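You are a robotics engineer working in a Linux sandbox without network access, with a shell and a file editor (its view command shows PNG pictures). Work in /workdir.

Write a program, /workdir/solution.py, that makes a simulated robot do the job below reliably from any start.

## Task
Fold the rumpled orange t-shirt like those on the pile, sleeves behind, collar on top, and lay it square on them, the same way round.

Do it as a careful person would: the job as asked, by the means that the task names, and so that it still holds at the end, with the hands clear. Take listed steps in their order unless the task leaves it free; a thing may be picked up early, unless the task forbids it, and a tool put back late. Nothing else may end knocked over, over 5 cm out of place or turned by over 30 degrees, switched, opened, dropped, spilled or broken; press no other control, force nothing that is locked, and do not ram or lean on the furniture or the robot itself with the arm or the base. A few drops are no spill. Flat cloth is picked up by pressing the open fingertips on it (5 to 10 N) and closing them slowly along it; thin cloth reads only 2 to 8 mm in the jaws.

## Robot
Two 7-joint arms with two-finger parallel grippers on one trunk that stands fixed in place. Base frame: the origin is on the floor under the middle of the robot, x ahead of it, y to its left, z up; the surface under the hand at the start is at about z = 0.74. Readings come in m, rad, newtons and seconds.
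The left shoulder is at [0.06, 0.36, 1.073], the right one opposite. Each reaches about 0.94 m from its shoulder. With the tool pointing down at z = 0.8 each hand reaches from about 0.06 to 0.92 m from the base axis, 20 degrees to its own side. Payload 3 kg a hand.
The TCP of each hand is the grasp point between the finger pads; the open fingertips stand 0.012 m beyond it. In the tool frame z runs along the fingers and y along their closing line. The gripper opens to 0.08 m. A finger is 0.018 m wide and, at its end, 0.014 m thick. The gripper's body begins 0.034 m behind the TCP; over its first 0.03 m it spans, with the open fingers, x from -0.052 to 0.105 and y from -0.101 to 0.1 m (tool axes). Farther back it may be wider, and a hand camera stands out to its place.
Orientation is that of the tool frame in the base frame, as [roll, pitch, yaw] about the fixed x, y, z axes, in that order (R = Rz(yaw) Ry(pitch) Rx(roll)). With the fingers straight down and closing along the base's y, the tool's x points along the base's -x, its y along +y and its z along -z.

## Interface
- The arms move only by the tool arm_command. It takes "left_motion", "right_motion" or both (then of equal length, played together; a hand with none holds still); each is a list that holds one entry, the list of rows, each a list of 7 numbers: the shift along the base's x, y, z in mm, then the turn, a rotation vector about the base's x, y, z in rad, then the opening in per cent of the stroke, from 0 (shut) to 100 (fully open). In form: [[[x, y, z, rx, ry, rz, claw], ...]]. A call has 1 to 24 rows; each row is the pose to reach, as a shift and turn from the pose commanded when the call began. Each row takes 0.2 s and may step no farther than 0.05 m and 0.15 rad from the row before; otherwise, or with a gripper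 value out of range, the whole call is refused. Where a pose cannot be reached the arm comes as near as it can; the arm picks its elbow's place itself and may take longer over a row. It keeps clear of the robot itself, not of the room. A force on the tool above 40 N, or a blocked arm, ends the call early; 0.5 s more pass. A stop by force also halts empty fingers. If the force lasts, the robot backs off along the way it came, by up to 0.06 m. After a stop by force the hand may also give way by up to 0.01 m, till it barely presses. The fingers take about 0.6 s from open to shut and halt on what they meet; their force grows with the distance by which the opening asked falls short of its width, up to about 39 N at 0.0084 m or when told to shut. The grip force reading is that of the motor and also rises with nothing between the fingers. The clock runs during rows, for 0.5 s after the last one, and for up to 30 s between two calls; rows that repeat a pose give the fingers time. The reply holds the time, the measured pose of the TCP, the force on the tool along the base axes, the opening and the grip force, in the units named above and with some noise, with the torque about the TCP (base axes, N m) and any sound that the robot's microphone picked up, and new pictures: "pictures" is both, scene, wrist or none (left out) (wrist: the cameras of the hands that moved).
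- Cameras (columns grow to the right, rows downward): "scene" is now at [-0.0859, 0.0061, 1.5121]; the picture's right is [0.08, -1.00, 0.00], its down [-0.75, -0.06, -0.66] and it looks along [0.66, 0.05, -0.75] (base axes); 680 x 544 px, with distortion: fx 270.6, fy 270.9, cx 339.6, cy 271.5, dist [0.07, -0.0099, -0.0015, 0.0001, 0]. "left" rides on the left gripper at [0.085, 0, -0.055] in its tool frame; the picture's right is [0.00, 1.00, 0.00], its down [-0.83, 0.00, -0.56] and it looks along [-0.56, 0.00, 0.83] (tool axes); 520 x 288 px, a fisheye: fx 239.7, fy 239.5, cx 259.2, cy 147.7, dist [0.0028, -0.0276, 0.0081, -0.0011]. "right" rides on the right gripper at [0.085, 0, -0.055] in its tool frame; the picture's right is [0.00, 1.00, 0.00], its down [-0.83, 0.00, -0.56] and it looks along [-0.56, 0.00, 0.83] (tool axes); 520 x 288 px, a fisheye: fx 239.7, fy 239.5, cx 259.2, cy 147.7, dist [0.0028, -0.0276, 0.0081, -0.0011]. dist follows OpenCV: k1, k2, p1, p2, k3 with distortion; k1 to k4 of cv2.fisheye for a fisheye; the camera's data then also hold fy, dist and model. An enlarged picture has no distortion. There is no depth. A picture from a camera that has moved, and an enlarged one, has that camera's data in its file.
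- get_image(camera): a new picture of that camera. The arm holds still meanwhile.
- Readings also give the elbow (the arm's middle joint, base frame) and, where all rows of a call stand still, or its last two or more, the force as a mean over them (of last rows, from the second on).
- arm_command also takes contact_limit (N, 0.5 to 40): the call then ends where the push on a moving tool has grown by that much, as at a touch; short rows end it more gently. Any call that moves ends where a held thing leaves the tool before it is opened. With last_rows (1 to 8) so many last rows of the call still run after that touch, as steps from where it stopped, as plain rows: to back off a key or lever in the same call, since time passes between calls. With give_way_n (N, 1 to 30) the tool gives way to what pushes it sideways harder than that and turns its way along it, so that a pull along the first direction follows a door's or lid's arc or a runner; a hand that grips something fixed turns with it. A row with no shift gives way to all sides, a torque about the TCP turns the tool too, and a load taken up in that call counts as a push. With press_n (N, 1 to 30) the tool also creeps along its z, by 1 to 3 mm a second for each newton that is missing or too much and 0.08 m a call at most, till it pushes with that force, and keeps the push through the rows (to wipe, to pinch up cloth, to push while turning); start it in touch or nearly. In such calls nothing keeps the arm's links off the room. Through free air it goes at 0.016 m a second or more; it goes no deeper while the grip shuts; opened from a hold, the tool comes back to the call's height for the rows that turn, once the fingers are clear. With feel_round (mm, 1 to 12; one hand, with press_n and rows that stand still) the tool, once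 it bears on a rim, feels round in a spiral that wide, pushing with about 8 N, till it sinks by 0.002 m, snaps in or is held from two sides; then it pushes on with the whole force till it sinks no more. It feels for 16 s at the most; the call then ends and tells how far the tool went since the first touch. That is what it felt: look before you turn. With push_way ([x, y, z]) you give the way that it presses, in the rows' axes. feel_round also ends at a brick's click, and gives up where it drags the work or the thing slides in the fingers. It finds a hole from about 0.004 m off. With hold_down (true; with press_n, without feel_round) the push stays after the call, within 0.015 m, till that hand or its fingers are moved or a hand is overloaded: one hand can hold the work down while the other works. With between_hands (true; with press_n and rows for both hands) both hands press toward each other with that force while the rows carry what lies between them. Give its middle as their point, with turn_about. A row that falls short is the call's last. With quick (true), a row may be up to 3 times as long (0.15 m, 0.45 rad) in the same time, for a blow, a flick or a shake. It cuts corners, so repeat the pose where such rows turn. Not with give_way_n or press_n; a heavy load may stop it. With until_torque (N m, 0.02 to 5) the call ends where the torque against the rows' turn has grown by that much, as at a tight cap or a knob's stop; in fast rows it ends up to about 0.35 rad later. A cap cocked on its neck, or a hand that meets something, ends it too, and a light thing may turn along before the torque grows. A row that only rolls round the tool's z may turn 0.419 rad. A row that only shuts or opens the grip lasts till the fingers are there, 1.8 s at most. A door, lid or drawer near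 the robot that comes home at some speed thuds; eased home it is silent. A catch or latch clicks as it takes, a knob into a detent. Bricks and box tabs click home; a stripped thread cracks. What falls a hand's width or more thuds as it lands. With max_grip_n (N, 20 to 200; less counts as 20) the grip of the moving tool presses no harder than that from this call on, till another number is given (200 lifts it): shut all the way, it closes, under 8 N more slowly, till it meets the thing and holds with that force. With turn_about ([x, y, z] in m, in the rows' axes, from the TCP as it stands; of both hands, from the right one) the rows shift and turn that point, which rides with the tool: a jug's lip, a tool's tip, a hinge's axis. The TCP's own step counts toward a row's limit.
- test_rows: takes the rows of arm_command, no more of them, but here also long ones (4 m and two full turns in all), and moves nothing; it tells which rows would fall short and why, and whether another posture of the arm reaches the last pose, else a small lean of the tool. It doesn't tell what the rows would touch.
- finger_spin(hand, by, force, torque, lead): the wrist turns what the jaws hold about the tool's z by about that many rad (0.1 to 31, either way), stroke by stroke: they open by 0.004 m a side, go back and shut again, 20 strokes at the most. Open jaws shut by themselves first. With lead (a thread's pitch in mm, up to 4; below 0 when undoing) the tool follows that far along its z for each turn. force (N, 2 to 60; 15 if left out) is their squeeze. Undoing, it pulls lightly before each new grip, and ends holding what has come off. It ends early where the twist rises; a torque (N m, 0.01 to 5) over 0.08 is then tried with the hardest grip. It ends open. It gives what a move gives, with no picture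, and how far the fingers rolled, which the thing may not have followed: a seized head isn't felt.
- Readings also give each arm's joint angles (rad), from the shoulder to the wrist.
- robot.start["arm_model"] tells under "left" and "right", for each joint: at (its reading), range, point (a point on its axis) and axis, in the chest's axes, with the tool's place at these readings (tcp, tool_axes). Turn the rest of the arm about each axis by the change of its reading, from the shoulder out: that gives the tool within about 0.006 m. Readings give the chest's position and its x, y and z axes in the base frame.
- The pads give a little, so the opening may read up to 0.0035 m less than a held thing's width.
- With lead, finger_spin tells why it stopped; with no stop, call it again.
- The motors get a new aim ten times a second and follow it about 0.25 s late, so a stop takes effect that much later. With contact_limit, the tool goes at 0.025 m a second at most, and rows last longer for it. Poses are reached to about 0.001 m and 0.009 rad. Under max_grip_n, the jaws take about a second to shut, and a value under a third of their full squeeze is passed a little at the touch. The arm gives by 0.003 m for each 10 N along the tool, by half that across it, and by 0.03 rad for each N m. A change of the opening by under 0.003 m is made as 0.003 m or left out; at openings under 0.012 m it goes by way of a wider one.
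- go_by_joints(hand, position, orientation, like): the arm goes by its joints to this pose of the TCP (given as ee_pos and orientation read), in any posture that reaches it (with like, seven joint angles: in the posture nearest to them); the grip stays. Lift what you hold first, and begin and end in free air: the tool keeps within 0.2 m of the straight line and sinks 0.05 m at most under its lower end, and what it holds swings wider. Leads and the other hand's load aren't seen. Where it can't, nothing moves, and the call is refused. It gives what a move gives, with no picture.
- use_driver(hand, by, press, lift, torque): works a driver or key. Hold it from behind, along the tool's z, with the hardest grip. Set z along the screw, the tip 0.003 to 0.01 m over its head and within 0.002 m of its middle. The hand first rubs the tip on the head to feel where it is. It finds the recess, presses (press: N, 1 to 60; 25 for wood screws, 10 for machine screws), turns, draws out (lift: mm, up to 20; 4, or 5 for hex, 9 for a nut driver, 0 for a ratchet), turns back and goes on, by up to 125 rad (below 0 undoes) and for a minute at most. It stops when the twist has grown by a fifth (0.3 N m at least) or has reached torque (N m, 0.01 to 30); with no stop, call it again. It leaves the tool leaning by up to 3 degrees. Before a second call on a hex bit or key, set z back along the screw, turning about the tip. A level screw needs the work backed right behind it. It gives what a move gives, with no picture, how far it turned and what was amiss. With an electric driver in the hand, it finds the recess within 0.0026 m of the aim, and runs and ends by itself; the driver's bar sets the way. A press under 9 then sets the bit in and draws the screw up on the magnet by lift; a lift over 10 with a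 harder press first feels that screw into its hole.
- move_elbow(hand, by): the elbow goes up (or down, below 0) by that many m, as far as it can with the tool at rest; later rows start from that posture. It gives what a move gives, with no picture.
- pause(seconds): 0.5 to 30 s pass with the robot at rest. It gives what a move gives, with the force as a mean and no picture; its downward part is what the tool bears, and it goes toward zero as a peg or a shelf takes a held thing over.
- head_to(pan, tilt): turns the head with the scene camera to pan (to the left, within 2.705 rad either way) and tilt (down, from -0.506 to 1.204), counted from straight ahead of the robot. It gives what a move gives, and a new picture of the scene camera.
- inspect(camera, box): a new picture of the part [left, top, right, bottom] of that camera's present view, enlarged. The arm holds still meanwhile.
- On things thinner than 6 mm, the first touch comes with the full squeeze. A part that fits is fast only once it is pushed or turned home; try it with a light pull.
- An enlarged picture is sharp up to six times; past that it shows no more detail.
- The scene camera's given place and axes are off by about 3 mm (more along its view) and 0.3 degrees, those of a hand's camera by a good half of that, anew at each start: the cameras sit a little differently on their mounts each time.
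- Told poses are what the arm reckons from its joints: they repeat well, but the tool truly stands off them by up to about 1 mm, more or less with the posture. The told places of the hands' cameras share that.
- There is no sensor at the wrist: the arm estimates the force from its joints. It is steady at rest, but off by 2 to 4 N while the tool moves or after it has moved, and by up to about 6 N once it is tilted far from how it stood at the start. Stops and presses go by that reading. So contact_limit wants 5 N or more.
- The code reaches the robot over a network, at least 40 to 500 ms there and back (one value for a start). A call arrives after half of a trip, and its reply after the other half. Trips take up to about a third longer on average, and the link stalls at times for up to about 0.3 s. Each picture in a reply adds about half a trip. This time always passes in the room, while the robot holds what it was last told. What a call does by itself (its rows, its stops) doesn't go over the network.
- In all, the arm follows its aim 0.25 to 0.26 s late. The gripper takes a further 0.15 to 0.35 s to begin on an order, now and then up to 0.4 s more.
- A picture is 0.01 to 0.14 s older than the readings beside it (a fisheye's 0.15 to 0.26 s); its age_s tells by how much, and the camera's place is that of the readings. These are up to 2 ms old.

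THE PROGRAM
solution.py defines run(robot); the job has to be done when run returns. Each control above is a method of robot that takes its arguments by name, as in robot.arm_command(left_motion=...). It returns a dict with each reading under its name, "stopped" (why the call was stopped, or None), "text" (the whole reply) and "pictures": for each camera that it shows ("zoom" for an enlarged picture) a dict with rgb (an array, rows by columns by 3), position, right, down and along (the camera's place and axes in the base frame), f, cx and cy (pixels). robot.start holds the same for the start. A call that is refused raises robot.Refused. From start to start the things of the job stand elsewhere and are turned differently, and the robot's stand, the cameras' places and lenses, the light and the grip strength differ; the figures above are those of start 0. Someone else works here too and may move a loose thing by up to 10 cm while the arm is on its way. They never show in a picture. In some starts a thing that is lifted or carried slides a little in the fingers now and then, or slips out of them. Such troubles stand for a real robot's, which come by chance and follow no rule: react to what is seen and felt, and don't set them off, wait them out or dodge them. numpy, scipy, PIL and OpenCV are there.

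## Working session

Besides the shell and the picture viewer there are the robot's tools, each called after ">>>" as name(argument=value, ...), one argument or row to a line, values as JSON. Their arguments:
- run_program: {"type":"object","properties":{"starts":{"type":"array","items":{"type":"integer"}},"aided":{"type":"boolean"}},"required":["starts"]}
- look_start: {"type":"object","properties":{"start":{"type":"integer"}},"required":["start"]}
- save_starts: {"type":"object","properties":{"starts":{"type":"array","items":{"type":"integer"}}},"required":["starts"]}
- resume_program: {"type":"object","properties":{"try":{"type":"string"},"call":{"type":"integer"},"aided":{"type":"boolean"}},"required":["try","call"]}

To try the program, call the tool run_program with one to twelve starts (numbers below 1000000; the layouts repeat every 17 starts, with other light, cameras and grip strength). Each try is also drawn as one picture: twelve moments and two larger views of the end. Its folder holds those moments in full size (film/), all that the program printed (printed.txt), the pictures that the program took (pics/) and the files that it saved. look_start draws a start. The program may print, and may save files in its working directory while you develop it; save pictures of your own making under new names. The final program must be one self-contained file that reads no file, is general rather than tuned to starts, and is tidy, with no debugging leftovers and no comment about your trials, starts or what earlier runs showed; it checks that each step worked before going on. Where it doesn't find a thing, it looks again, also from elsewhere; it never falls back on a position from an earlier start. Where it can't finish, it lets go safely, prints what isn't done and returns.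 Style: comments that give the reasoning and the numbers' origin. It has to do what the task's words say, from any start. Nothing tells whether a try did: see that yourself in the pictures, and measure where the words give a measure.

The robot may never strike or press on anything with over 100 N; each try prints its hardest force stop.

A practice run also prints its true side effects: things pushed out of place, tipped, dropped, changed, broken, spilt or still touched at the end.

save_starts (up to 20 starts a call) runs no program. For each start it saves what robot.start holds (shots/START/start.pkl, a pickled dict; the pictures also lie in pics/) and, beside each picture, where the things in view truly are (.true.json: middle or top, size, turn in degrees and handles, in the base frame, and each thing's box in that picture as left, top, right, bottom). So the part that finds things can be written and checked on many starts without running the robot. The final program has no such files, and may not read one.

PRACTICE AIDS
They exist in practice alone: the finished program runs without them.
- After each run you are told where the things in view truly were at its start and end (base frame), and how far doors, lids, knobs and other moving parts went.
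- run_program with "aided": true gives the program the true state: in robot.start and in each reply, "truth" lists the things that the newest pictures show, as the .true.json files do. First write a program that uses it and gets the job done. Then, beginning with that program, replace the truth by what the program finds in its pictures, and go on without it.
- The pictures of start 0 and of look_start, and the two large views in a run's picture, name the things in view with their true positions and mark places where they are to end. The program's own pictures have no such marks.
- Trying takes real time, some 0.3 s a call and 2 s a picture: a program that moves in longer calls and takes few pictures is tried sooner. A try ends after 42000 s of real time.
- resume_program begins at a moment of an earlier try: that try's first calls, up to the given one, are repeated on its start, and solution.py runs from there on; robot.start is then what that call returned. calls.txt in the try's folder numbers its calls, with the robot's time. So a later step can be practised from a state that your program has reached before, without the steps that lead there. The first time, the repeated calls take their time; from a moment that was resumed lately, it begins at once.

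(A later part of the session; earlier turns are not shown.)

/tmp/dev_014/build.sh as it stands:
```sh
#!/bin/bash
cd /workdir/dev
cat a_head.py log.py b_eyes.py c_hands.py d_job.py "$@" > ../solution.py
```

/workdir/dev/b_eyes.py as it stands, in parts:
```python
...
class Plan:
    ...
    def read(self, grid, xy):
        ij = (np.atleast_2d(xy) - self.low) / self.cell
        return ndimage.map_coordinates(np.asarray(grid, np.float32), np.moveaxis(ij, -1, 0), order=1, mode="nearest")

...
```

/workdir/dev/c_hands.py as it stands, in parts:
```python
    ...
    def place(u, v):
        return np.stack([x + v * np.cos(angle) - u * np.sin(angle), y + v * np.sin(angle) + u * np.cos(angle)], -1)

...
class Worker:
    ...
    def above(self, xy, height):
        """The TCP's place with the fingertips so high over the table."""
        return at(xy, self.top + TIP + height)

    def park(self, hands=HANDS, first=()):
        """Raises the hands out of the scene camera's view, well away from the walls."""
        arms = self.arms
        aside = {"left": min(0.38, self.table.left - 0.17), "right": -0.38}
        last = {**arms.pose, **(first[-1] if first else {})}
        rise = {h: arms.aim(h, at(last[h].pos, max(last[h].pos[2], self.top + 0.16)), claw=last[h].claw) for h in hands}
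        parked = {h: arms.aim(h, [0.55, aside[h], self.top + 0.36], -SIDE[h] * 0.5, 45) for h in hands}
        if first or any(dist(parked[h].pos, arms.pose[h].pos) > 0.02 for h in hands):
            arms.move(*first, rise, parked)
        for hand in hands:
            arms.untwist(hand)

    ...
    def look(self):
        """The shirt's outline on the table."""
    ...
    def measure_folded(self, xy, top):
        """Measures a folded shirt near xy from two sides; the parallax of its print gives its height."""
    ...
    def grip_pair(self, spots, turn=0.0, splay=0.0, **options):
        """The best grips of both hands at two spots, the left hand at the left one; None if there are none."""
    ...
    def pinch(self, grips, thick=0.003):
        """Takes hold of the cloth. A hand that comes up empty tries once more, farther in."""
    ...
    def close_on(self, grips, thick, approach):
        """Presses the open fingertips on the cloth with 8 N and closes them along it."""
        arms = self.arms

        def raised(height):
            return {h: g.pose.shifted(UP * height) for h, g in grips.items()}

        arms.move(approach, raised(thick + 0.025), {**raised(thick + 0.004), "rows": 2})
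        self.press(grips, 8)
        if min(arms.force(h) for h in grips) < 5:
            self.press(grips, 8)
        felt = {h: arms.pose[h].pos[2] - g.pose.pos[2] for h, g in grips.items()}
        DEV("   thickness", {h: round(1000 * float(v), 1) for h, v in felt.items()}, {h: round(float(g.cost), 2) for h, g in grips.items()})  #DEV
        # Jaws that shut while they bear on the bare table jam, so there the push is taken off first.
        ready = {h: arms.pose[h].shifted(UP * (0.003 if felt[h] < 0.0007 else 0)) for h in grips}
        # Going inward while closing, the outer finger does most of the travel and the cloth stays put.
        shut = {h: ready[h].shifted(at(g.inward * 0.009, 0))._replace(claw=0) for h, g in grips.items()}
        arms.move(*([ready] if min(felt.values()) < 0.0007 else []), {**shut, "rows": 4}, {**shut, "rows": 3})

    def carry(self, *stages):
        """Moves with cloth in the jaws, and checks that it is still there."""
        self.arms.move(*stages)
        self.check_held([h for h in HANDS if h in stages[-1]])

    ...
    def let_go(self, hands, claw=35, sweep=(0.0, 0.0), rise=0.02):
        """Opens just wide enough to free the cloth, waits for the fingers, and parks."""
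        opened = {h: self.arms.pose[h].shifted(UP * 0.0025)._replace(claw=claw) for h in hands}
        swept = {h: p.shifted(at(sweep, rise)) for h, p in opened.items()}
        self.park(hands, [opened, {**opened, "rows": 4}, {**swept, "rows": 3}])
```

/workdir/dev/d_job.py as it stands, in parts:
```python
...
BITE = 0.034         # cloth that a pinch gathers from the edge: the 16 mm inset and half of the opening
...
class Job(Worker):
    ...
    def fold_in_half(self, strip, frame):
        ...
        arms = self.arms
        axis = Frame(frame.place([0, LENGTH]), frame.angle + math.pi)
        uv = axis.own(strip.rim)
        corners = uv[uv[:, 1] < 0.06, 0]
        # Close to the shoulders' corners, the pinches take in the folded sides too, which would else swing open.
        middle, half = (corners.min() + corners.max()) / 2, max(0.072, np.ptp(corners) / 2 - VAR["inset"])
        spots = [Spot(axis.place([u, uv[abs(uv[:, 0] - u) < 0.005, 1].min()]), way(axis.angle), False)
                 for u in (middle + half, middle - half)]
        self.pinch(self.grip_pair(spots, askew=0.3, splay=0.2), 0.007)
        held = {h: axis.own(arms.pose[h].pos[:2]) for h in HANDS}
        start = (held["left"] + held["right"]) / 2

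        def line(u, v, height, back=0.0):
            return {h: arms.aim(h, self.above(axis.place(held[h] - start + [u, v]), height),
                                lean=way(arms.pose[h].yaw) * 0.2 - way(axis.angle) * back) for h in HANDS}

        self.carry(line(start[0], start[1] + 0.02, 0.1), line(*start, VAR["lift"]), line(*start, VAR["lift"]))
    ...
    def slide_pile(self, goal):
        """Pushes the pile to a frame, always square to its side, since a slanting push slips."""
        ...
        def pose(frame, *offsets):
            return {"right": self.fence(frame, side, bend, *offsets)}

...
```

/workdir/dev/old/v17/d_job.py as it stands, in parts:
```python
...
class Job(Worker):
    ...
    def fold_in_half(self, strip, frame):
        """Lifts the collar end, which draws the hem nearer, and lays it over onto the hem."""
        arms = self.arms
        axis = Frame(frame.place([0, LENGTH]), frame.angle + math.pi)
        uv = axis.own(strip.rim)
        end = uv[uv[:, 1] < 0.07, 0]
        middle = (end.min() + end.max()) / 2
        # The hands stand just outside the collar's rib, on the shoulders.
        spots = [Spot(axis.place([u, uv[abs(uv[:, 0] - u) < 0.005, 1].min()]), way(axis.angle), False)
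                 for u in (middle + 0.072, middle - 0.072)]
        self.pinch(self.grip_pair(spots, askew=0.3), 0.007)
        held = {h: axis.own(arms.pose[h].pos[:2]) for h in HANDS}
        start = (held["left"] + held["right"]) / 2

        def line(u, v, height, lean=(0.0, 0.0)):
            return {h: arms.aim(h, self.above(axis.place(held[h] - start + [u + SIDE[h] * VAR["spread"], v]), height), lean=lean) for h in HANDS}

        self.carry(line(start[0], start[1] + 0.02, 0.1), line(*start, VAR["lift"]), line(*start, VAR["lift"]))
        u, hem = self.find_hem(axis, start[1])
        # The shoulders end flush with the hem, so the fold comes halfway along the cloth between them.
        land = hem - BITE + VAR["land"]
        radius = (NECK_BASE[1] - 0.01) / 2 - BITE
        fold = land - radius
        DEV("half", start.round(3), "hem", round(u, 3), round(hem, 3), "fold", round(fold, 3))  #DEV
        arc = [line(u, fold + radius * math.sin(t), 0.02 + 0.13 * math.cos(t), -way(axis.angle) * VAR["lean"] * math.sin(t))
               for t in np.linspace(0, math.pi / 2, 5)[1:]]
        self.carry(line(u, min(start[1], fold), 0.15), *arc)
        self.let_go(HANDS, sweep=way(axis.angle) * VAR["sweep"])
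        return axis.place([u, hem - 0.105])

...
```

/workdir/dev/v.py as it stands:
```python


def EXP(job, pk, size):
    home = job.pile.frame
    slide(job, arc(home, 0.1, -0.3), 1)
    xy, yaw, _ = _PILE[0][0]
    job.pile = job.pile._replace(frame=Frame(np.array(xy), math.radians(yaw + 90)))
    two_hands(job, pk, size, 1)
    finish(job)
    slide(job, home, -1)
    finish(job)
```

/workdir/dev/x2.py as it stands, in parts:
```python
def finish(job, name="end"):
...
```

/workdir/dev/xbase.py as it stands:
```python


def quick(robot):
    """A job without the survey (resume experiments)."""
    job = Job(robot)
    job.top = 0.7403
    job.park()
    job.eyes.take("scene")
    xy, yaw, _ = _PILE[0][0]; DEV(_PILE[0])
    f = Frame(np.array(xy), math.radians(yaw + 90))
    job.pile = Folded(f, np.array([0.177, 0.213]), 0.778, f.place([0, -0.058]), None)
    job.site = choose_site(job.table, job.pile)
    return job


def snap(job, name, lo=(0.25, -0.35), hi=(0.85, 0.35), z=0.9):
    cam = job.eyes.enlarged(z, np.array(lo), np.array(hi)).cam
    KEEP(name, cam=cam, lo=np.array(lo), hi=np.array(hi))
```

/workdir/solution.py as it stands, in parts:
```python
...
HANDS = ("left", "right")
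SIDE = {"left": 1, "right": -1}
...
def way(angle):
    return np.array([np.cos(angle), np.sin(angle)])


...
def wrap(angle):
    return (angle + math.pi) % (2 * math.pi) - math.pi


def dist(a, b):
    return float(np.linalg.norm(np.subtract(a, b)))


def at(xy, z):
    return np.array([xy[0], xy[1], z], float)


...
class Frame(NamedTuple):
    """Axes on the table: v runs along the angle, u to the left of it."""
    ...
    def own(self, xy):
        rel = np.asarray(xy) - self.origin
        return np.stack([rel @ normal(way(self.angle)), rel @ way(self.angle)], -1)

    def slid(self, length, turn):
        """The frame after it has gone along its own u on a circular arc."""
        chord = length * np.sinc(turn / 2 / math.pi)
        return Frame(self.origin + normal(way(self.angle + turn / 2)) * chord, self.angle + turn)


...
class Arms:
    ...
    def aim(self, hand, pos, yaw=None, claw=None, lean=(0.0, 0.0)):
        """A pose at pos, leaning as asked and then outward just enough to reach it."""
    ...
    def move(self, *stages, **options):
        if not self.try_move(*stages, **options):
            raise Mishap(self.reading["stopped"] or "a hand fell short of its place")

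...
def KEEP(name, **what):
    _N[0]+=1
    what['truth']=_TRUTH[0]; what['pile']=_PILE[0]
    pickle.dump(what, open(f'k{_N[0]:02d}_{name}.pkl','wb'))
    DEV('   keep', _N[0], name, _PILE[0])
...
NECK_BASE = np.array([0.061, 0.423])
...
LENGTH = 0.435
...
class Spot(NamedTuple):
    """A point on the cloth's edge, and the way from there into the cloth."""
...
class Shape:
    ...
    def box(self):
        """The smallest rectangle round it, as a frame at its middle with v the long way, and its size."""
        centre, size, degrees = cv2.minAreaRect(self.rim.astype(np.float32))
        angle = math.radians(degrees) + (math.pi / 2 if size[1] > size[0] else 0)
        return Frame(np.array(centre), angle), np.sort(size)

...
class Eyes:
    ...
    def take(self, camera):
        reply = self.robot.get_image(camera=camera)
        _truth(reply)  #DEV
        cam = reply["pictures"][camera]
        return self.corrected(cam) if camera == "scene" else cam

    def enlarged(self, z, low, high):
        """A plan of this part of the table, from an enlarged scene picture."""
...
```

```bash
cd /workdir/dev; sed -i "s/m=M\[h\]; J=.*/m=M[h]; J=[dict(at=a,point=p,axis=x) for a,p,x in zip(m['at'],m['point'],m['axis'])]/" fk.py; python3 fk.py
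```

```text
dict_keys(['at', 'range', 'point', 'axis', 'slides', 'tcp', 'tool_axes'])
[[0.06  0.36  1.073]
 [0.06  0.36  1.073]
 [0.182 0.348 1.364]
 [0.24  0.295 1.338]
 [0.255 0.176 0.963]
 [0.255 0.176 0.963]
 [0.328 0.151 0.848]
 [0.315 0.134 0.751]]
017 0 ['[0.3641, 0.0564, 0.7622]', '[0.3722, -0.087, 0.7629]'] gap 0.145 elbows [0.22 0.24 1.33] [ 0.22 -0.24  1.33] wrists [0.32 0.14 0.96] [ 0.32 -0.14  0.96] 
017 1 ['[0.3731, 0.1542, 0.7635]', '[0.3886, 0.0099, 0.7636]'] gap 0.196 elbows [0.21 0.28 1.35] [ 0.23 -0.21  1.31] wrists [0.3  0.23 0.97] [ 0.34 -0.08  0.96] 
017 2 ['[0.369, 0.0531, 0.7623]', '[0.3824, -0.0903, 0.7634]'] gap 0.153 elbows [0.22 0.24 1.33] [ 0.22 -0.24  1.33] wrists [0.32 0.14 0.96] [ 0.32 -0.14  0.96] 
017 3 ['[0.3695, 0.1245, 0.7635]', '[0.3762, -0.0189, 0.7633]'] gap 0.135 elbows [0.21 0.27 1.35] [ 0.21 -0.23  1.33] wrists [0.31 0.18 0.98] [ 0.32 -0.09  0.98] 
017 4 ['[0.4623, 0.0604, 0.7642]', '[0.4714, -0.0837, 0.7637]'] gap 0.14 elbows [0.25 0.25 1.31] [ 0.25 -0.25  1.31] wrists [0.42 0.12 0.98] [ 0.39 -0.14  0.96] 
017 6 ['[0.4218, 0.2897, 0.7629]', '[0.3423, 0.17, 0.7636]'] gap 0.163 elbows [0.24 0.53 1.28] [ 0.21 -0.14  1.26] wrists [0.39 0.37 0.96] [0.3  0.09 0.96] 
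017 8 ['[0.363, 0.0621, 0.7627]', '[0.3667, -0.0828, 0.7629]'] gap 0.161 elbows [0.22 0.24 1.33] [ 0.21 -0.23  1.33] wrists [0.32 0.14 0.96] [ 0.32 -0.14  0.96] 
017 11 ['[0.4043, 0.0281, 0.7633]', '[0.4284, -0.1138, 0.763]'] gap 0.139 elbows [0.24 0.23 1.31] [ 0.22 -0.25  1.33] wrists [0.36 0.1  0.96] [ 0.37 -0.15  0.98] 
024 17 ['[0.3636, 0.1239, 0.7747]', '[0.3765, -0.0318, 0.7758]'] gap 0.23 elbows [0.24 0.3  1.34] [ 0.21 -0.23  1.33] wrists [0.26 0.18 0.96] [ 0.32 -0.09  0.98] BLOCK
024 17 ['[0.3688, 0.1503, 0.7642]', '[0.369, 0.0013, 0.7643]'] gap 0.181 elbows [0.23 0.27 1.33] [ 0.23 -0.22  1.31] wrists [0.28 0.16 0.96] [ 0.28 -0.07  0.95] 
024 18 ['[0.3585, 0.1429, 0.7652]', '[0.3497, -0.0045, 0.7641]'] gap 0.197 elbows [0.25 0.31 1.34] [ 0.2  -0.22  1.33] wrists [0.27 0.2  0.96] [ 0.29 -0.07  0.98] 
024 19 ['[0.3707, 0.141, 0.7657]', '[0.368, -0.0031, 0.765]'] gap 0.166 elbows [0.24 0.3  1.34] [ 0.23 -0.22  1.31] wrists [0.26 0.18 0.96] [ 0.28 -0.07  0.95] 
024 20 ['[0.3704, 0.139, 0.7645]', '[0.3723, -0.0062, 0.7641]'] gap 0.203 elbows [0.24 0.3  1.34] [ 0.22 -0.2   1.31] wrists [0.27 0.2  0.96] [ 0.28 -0.07  0.95] 
024 21 ['[0.486, 0.1292, 0.7642]', '[0.4713, -0.0269, 0.7645]'] gap 0.19 elbows [0.26 0.27 1.31] [ 0.25 -0.24  1.31] wrists [0.41 0.17 0.96] [ 0.39 -0.08  0.98] 
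024 22 ['[0.3702, 0.1155, 0.7648]', '[0.3834, -0.0478, 0.7656]'] gap 0.225 elbows [0.24 0.3  1.34] [ 0.21 -0.23  1.33] wrists [0.3  0.18 0.97] [ 0.32 -0.09  0.98] 
024 22 ['[0.3691, 0.0934, 0.7653]', '[0.3844, -0.0585, 0.7647]'] gap 0.207 elbows [0.23 0.27 1.33] [ 0.23 -0.26  1.33] wrists [0.28 0.16 0.96] [ 0.29 -0.11  0.97] 
024 24 ['[0.3862, 0.1789, 0.765]', '[0.3744, 0.0359, 0.7655]'] gap 0.21 elbows [0.21 0.27 1.35] [ 0.21 -0.19  1.31] wrists [0.31 0.18 0.98] [ 0.31 -0.05  0.96] 
024 24 ['[0.3794, 0.1441, 0.7648]', '[0.3723, -0.0067, 0.7649]'] gap 0.193 elbows [0.24 0.3  1.34] [ 0.22 -0.2   1.31] wrists [0.3  0.18 0.97] [ 0.28 -0.07  0.95] 
024 26 ['[0.3726, 0.1352, 0.7651]', '[0.3785, -0.0259, 0.765]'] gap 0.21 elbows [0.24 0.3  1.34] [ 0.21 -0.23  1.33] wrists [0.3  0.18 0.97] [ 0.32 -0.09  0.98] 
024 26 ['[0.3633, 0.1266, 0.7652]', '[0.3674, -0.0273, 0.765]'] gap 0.198 elbows [0.21 0.23 1.33] [ 0.22 -0.24  1.33] wrists [0.29 0.12 0.97] [ 0.29 -0.12  0.97] 
024 27 ['[0.3723, 0.1226, 0.7647]', '[0.3734, -0.0302, 0.765]'] gap 0.183 elbows [0.24 0.3  1.34] [ 0.2  -0.22  1.33] wrists [0.3  0.18 0.97] [ 0.29 -0.07  0.98] 
024 27 ['[0.3691, 0.1332, 0.7648]', '[0.3761, -0.024, 0.7643]'] gap 0.147 elbows [0.24 0.3  1.34] [ 0.21 -0.23  1.33] wrists [0.29 0.16 0.97] [ 0.29 -0.07  0.99] 
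024 28 ['[0.4198, 0.14, 0.766]', '[0.4194, -0.0134, 0.7658]'] gap 0.21 elbows [0.24 0.28 1.33] [ 0.25 -0.24  1.31] wrists [0.34 0.17 0.97] [ 0.36 -0.1   0.96] 
024 33 ['[0.3693, 0.161, 0.7651]', '[0.3507, 0.0097, 0.7648]'] gap 0.228 elbows [0.18 0.2  1.33] [ 0.22 -0.2   1.31] wrists [0.3  0.17 0.96] [ 0.28 -0.07  0.95] 
```

```bash
cd /workdir/dev; grep -n "press_n" *.py old/*.py 2>/dev/null | grep -v "^a_head\|^fake" | cut -c1-220; grep -h -B3 "passed its limit" ../runs/005_start16/full.txt 2>/dev/null | grep -v "   T " | sed -E 's/q=\[[^]]*\]//g' | cut -c1-230 | head -40; ls ../runs/005_start16
```

```text
c_hands.py:244:        self.arms.move({**{h: self.arms.pose[h] for h in hands}, "rows": rows}, press_n=force, push_way=[0, 0, -1])
p2.py:15:        b.play({h:[(q,R,op)]*3+[(q,R,op*max(0,1-k/4)) for k in range(1,5)]},'press close',press_n=7)
p3.py:45:        a.move({**{h:a.pose[h] for h in grips},'rows':3},{**{h:a.pose[h]._replace(claw=0) for h in grips},'rows':2 if slow else 1},press_n=7,push_way=[0,0,-1])
p4.py:23:    P=dict(press_n=7,push_way=[0,0,-1])
x.py:50:        s.go({**{h:a.pose[h] for h in grips},'rows':4},press_n=press,push_way=[0,0,-1])
[54s t=36.4] 4 rows   | l [0.5499, 0.451, 0.7535] err=3 yaw=0.00 lean=0.00 F=[0.3, 0.0, -0.1] gap=0.04 g=0.1
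[58s t=38.3] 6 rows {'press_n': 7, 'push_way': [0, 0, -1]} NOT DONE | l [0.5521, 0.45, 0.7526] err=3 yaw=0.00 lean=0.00 F=[-0.2, -0.2, -0.6] gap=0.0198 g=3.4
   !! stopped in row 6 (left hand): the force on the tool passed its limit at 40 N (the readings are from after the stop); the commanded pose is now the measured one | left joints allow a turn about the tool's z of: [4.189, -2.967
--
[71s t=44.3] 4 rows   | l [0.5492, 0.4509, 0.7532] err=3 yaw=0.00 lean=0.00 F=[0.3, -0.7, 0.9] gap=0.04 g=0.0
[74s t=45.9] 4 rows {'press_n': 7, 'push_way': [0, 0, -1]} NOT DONE | l [0.5492, 0.4508, 0.7522] err=4 yaw=0.00 lean=0.00 F=[-0.1, -1.0, 0.3] gap=0.0 g=27.7
   !! stopped in row 4 (left hand): the force on the tool passed its limit at 40 N (the readings are from after the stop); the commanded pose is now the measured one | left joints allow a turn about the tool's z of: [4.189, -2.967
--
[98s t=58.9] 4 rows   | l [0.5496, 0.4504, 0.7535] err=3 yaw=0.00 lean=0.00 F=[0.2, 0.0, -0.4] gap=0.04 g=0.0
[101s t=60.8] 6 rows {'press_n': 7, 'push_way': [0, 0, -1]} NOT DONE | l [0.5529, 0.4516, 0.7524] err=4 yaw=0.00 lean=0.00 F=[0.0, -1.1, 1.0] gap=0.0 g=0.1
   !! stopped in row 6 (left hand): the force on the tool passed its limit at 40 N (the readings are from after the stop); the commanded pose is now the measured one | left joints allow a turn about the tool's z of: [4.189, -2.967
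--
[105s t=62.2] 4 rows   | l [0.549, 0.4498, 0.7563] err=1 yaw=0.00 lean=0.00 F=[-0.2, -0.6, 1.4] gap=0.04 g=0.0
[107s t=63.6] 8 rows {'press_n': 7, 'push_way': [0, 0, -1]} NOT DONE | l [0.5489, 0.4494, 0.7527] err=4 yaw=0.00 lean=0.00 F=[0.1, -1.3, 1.1] gap=0.0358 g=3.9
   !! stopped in row 4 (left hand): the force on the tool passed its limit at 40 N (the readings are from after the stop); the commanded pose is now the measured one | left joints allow a turn about the tool's z of: [4.189, -2.967
--
[136s t=78.0] 4 rows   | l [0.5495, 0.4493, 0.7534] err=3 yaw=0.00 lean=0.00 F=[-0.3, -0.5, 0.4] gap=0.04 g=0.1
[140s t=79.9] 4 rows {'max_grip_n': 40, 'press_n': 7, 'push_way': [0, 0, -1]} NOT DONE | l [0.5508, 0.4497, 0.753] err=3 yaw=0.00 lean=0.00 F=[0.1, -0.2, 1.0] gap=0.0144 g=3.2
   !! stopped in row 4 (left hand): the force on the tool passed its limit at 40 N (the readings are from after the stop); the commanded pose is now the measured one | left joints allow a turn about the tool's z of: [4.189, -2.967
--
[196s t=105.7] 3 rows   | l [0.4491, 0.5002, 0.9191] err=1 yaw=-1.20 lean=0.00 F=[-1.3, -0.5, -0.5] gap=0.04 g=0.1
[205s t=109.3] 14 rows  NOT DONE | l [0.7907, 0.2073, 0.9197] err=12 yaw=-3.14 lean=0.00 F=[0.6, -0.7, 0.4] gap=0.04 g=0.1
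   !! stopped in row 14 (left hand): the force on the tool passed its limit at 94 N (the readings are from after the stop); the commanded pose is now the measured one | left joints allow a turn about the tool's z of: [1.047, -5.23
[207s t=110.3] 3 rows  NOT DONE | l [0.7916, 0.2061, 0.911] err=131 yaw=-3.14 lean=0.00 F=[-2.8, 0.0, -0.2] gap=0.04 g=0.1
   !! stopped in row 2 (left hand): the force on the tool passed its limit at 52 N (the readings are from after the stop); the commanded pose is now the measured one | left joints allow a turn about the tool's z of: [1.047, -5.236
[209s t=111.5] 1 rows  NOT DONE | l [0.7929, 0.2067, 0.9114] err=13 yaw=-3.14 lean=0.00 F=[-4.6, 1.4, 2.9] gap=0.04 g=0.0
   !! stopped in row 1 (left hand): the force on the tool passed its limit at 47 N (the readings are from after the stop); the commanded pose is now the measured one | left joints allow a turn about the tool's z of: [1.047, -5.236
[211s t=112.5] 4 rows  NOT DONE | l [0.7968, 0.202, 0.9075] err=116 yaw=-3.30 lean=0.30 F=[-5.1, 0.6, 1.0] gap=0.04 g=0.0
   !! stopped in row 2 (left hand): the force on the tool passed its limit at 42 N (the readings are from after the stop); the commanded pose is now the measured one | left joints allow a turn about the tool's z of: [1.047, -5.236
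[214s t=113.5] 4 rows  NOT DONE | l [0.8035, 0.1945, 0.898] err=158 yaw=-3.30 lean=0.37 F=[-6.0, -0.2, 0.1] gap=0.04 g=0.1
   !! stopped in row 2 (left hand): the force on the tool passed its limit at 103 N (the readings are from after the stop); the commanded pose is now the measured one | left joints allow a turn about the tool's z of: [1.047, -5.23
[215s t=114.5] 3 rows  NOT DONE | l [0.8084, 0.1833, 0.9001] err=95 yaw=-3.30 lean=0.30 F=[-0.4, -2.0, 0.6] gap=0.04 g=0.0
   !! stopped in row 2 (left hand): the force on the tool passed its limit at 58 N (the readings are from after the stop); the commanded pose is now the measured one | left joints allow a turn about the tool's z of: [1.047, -5.411
[218s t=115.6] 5 rows  NOT DONE | l [0.8145, 0.1647, 0.9011] err=172 yaw=-3.40 lean=0.60 F=[-12.2, -3.3, 4.5] gap=0.04 g=0.1
   !! stopped in row 3 (left hand): the force on the tool passed its limit at 60 N (the readings are from after the stop); the commanded pose is now the measured one | left joints allow a turn about the tool's z of: [1.047, -5.411
--
[223s t=118.0] 7 rows   | l [0.8599, 0.0009, 0.7795] err=1 yaw=-3.40 lean=1.00 F=[-1.4, -1.3, 2.2] gap=0.04 g=0.0
[227s t=119.2] 3 rows  NOT DONE | l [0.8615, 0.0025, 0.8501] err=70 yaw=-3.40 lean=0.60 F=[-1.5, -1.4, 1.8] gap=0.04 g=0.1
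   !! stopped in row 3 (left hand): the force on the tool passed its limit at 90 N (the readings are from after the stop); the commanded pose is now the measured one | left joints allow a turn about the tool's z of: [1.222, -5.585
calls.txt
film
film.png
full.txt
log.txt
pics
printed.txt
solution.py
```

```bash
cd /workdir/runs; python3 - <<'EOF'
import re,glob,numpy as np
# force after each closing call, against the felt thickness
rows=[]
for f in glob.glob('0[12][457]_start*/full.txt'):
    L=[l for l in open(f).read().split('\n') if not l.startswith('      T')]
    for i,l in enumerate(L):
        if l.startswith('   thickness'):
            th=eval(re.search(r"\{[^}]*\}",l)[0]); n=L[i+1]; p=L[i-1]
            for h,t in th.items():
                g=lambda s:re.search(r'\| %s \[([^]]*)\].*?F=\[([^]]*)\] gap=([\d.]+) g=([-\d.]+)'%h[0],s)
                a,b=g(p),g(n)
                if a and b: rows.append((t,eval(a[2])[2],eval(b[2])[2],float(b[3])*1000,float(b[4]),(eval(b[1])[2]-eval(a[1])[2])*1000))
r=np.array(rows); print(len(r))
for lo,hi in((-9,.7),(.7,1.5),(1.5,2.2),(2.2,3),(3,4),(4,6),(6,30)):
    s=r[(r[:,0]>=lo)&(r[:,0]<hi)]
    if len(s): print(lo,hi,len(s),'Fpress',np.percentile(s[:,1],[10,50,90]).round(1),'Fshut',np.percentile(s[:,2],[10,50,90,100]).round(1),'gap',np.percentile(s[:,3],[3,50,97]).round(1),'g',np.percentile(s[:,4],[3,50,97]).round(0),'dz',np.percentile(s[:,5],[10,50,90]).round(1),'miss',(s[:,3]<1.2).sum())
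EOF
```

```text
583
-9 0.7 1 Fpress [5.7 5.7 5.7] Fshut [3.2 3.2 3.2 3.2] gap [3.4 3.4 3.4] g [7. 7. 7.] dz [0.3 0.3 0.3] miss 0
0.7 1.5 2 Fpress [7.2 7.8 8.4] Fshut [4.9 6.2 7.5 7.8] gap [3.1 3.2 3.2] g [25. 33. 40.] dz [-0.4 -0.2  0.1] miss 0
1.5 2.2 97 Fpress [5.9 7.7 9.2] Fshut [ 5.1  7.1  9.2 10.8] gap [2.2 3.1 6.5] g [ 3. 19. 43.] dz [0.  0.1 0.4] miss 1
2.2 3 160 Fpress [4.6 7.  9. ] Fshut [ 3.9  6.3  8.9 13.3] gap [2.  3.2 7.1] g [ 3. 21. 44.] dz [-0.1  0.1  0.3] miss 1
3 4 130 Fpress [5.  7.1 8.4] Fshut [ 4.3  6.6  9.  11.5] gap [1.6 3.7 7.7] g [ 3. 16. 44.] dz [-0.1  0.1  0.4] miss 4
4 6 97 Fpress [3.6 6.7 8.4] Fshut [ 2.8  6.1  8.4 17.7] gap [0.  3.8 7.9] g [ 2. 21. 43.] dz [-0.2  0.1  0.5] miss 5
6 30 96 Fpress [3.9 6.5 8.1] Fshut [ 2.2  5.4  8.  10.9] gap [1.1 3.3 8.3] g [ 5. 21. 43.] dz [-0.9  0.   0.5] miss 4
```

```bash
cd /workdir/dev; python3 - <<'EOF'
def sub(f,a,b):
    s=open(f).read(); assert s.count(a)==1,(f,a,s.count(a)); open(f,'w').write(s.replace(a,b))
sub('c_hands.py','''        rise = {h: arms.aim(h, at(last[h].pos, max(last[h].pos[2], self.top + 0.16)), claw=last[h].claw) for h in hands}
''','''        # Hands that are close together draw apart as they rise, and keep their lean till then.
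        spread = 0.04 if dist(last["left"].pos, last["right"].pos) < 0.3 else 0.0
        rise = {h: arms.aim(h, at(last[h].pos + [0, SIDE[h] * spread, 0], max(last[h].pos[2] + spread, self.top + 0.16)),
                            claw=last[h].claw, lean=last[h].lean) for h in hands}
''')
sub('c_hands.py','''{**shut, "rows": 4}, {**shut, "rows": 3})
''','''{**shut, "rows": 4}, {**shut, "rows": 4})
        if any(arms.reading[h + "_grip_force"] < 5 for h in grips):
            arms.move({h: arms.pose[h] for h in grips})
''')
sub('d_job.py','self.pinch(self.grip_pair(spots, askew=0.3, splay=0.2), 0.007)','self.pinch(self.grip_pair(spots, askew=0.3), 0.007)')
EOF
cat > x3.py <<'EOF'


def strip_frame(strip):
    f, size = strip.box()
    if way(f.angle)[0] > 0:
        f = f._replace(angle=f.angle + math.pi)
    return Frame(f.place([0, -size[1] / 2]), f.angle)


def fold_onto_pile(job, strip, frame, hang=0.39, hem=0.095, drawn=0.215, land=0.026):
    arms, pile = job.arms, job.pile
    axis = Frame(frame.place([0, LENGTH]), frame.angle + math.pi)
    uv = axis.own(strip.rim)
    corners = uv[uv[:, 1] < 0.06, 0]
    middle, half = (corners.min() + corners.max()) / 2, max(0.074, np.ptp(corners) / 2 - 0.018)
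    spots = [Spot(axis.place([u, uv[abs(uv[:, 0] - u) < 0.005, 1].min()]), way(axis.angle), False) for u in (middle + half, middle - half)]
    job.pinch(job.grip_pair(spots, askew=0.3), 0.007)
    here = Frame((arms.pose["left"].pos + arms.pose["right"].pos)[:2] / 2, axis.angle)
    held = {h: here.own(arms.pose[h].pos[:2]) for h in HANDS}
    yaw = {h: arms.pose[h].yaw - axis.angle for h in HANDS}
    target = Frame(pile.frame.origin, axis.angle + wrap(pile.frame.angle - axis.angle))
    rise = pile.top + 0.005 - job.top

    def line(f, v, height, splay=0.3, back=0.0):
        return {h: arms.aim(h, job.above(f.place(held[h] + [0, v]), height), yaw[h] + f.angle,
                            lean=way(yaw[h] + f.angle) * splay - way(f.angle) * back) for h in HANDS}
    up = line(here, 0.25, hang + rise + 0.04)
    job.carry(line(here, 0.03, 0.1, 0.0), line(here, 0.13, 0.28, 0.15), up, up)
    c = here.place([0, 0.25])
    KEEP("raw", cam=job.eyes.enlarged(0.95, c - 0.25, c + 0.25).cam)
    over_pile = line(target, hem, hang + rise + 0.04)
    job.carry(over_pile, {**over_pile, "rows": 4})
    c = target.place([0, hem])
    KEEP("raw", cam=job.eyes.enlarged(0.95, c - 0.25, c + 0.25).cam)
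    job.carry({**line(target, hem, hang + rise), "step": 0.02}, {**line(target, hem - drawn, rise + 0.2), "step": 0.03})
    for h in HANDS:
        KEEP("raw", cam=job.eyes.take(h))
    end = hem - BITE + land
    radius = (NECK_BASE[1] - 0.01) / 2 - BITE
    arc = [line(target, end - radius + radius * math.sin(t), rise + 0.02 + 0.13 * math.cos(t), 0.3, 0.25 * math.sin(t)) for t in np.linspace(0, math.pi / 2, 5)]
    job.carry(*arc)
    job.let_go(HANDS, sweep=way(target.angle) * 0.03)


def run(robot):
    job = quick(robot)
    strip = job.look()
    frame = strip_frame(strip)
    try:
        job.slide_pile(job.pile.frame.slid(*SLIDE))
        job.pile = job.measure_folded(job.pile.frame.origin, job.pile.top)
        fold_onto_pile(job, strip, frame, **OPT)
        finish(job)
    except Mishap as m:
        print(m)
EOF
echo 'SLIDE=(0.19,0.1); OPT={}' > v.py; ./build.sh xbase.py x3.py v.py; python3 -m py_compile ../solution.py && echo ok
```

```text
ok
```

>>> resume_program(
  try="runs/024_start20",
  call=74,
  aided=true,
)

```text
start 20: the program crashed; ended at 191 s after 23 calls; force stops 0; side effects: club pile was pushed out of place; picture: runs/025_start20/film.png
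truly, at the start (base frame, m): orange t-shirt middle [0.481, 0.085, 0.768], its own corners (two of the hem, then the upper outer ends) [[0.483, 0.02, 0.742], [0.558, 0.074, 0.742], [0.574, 0.111, 0.741], [0.416, 0.018, 0.741]], the middle of its top edge [0.47, 0.186, 0.742], 20% lying open; folded orange t-shirt middle [0.452, -0.391, 0.771], turned -104.0 degrees; folded orange t-shirt middle [0.45, -0.39, 0.75], turned -106.0 degrees
truly, at the end (base frame, m): orange t-shirt middle [0.514, -0.226, 0.796], its own corners (two of the hem, then the upper outer ends) [[0.6, -0.234, 0.775], [0.61, -0.267, 0.77], [0.488, -0.277, 0.791], [0.456, -0.147, 0.794]], the middle of its top edge [0.588, -0.236, 0.804], 23% lying open; folded orange t-shirt middle [0.486, -0.209, 0.771], turned -96.0 degrees; folded orange t-shirt middle [0.483, -0.213, 0.75], turned -97.0 degrees
Traceback (most recent call last):
  File "solution.py", line 1376, in run
    finish(job)
    ^^^^^^
NameError: name 'finish' is not defined
```

```bash
cd /workdir; ls; ls dev; ls runs | tail -20; wc -l dev/*.py
```

```text
__pycache__
dev
pics
runs
shots
solution.py
start0
a_head.py
b_eyes.py
base.py
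build.sh
c_hands.py
core.py
d_job.py
e1.py
e2.py
endview.py
fake.py
fake2.py
fk.py
last.py
lib.py
log.py
old
p1.py
p2.py
p3.py
p4.py
p5.py
pk.py
raw.py
shape.py
sheet.py
show.py
t1.py
t2.py
t3.py
t4.py
t5.py
v.py
view.py
x.py
x1.py
x2.py
x3.py
xbase.py
017_start9
018_start6
019_start6
020_start6
021_start6
022_start6
023_start1
024_start17
024_start18
024_start19
024_start20
024_start21
024_start22
024_start24
024_start26
024_start27
024_start28
024_start30
024_start33
025_start20
   278 dev/a_head.py
   280 dev/b_eyes.py
    74 dev/base.py
   299 dev/c_hands.py
   225 dev/core.py
   421 dev/d_job.py
    26 dev/e1.py
    20 dev/e2.py
    15 dev/endview.py
    44 dev/fake.py
    79 dev/fake2.py
    26 dev/fk.py
    12 dev/last.py
    11 dev/lib.py
    27 dev/log.py
    16 dev/p1.py
    44 dev/p2.py
   104 dev/p3.py
    40 dev/p4.py
    31 dev/p5.py
    14 dev/pk.py
     9 dev/raw.py
    77 dev/shape.py
    31 dev/sheet.py
    13 dev/show.py
    19 dev/t1.py
    20 dev/t2.py
    29 dev/t3.py
    13 dev/t4.py
    16 dev/t5.py
     1 dev/v.py
    18 dev/view.py
    76 dev/x.py
    52 dev/x1.py
    66 dev/x2.py
    55 dev/x3.py
    18 dev/xbase.py
  2599 total
```

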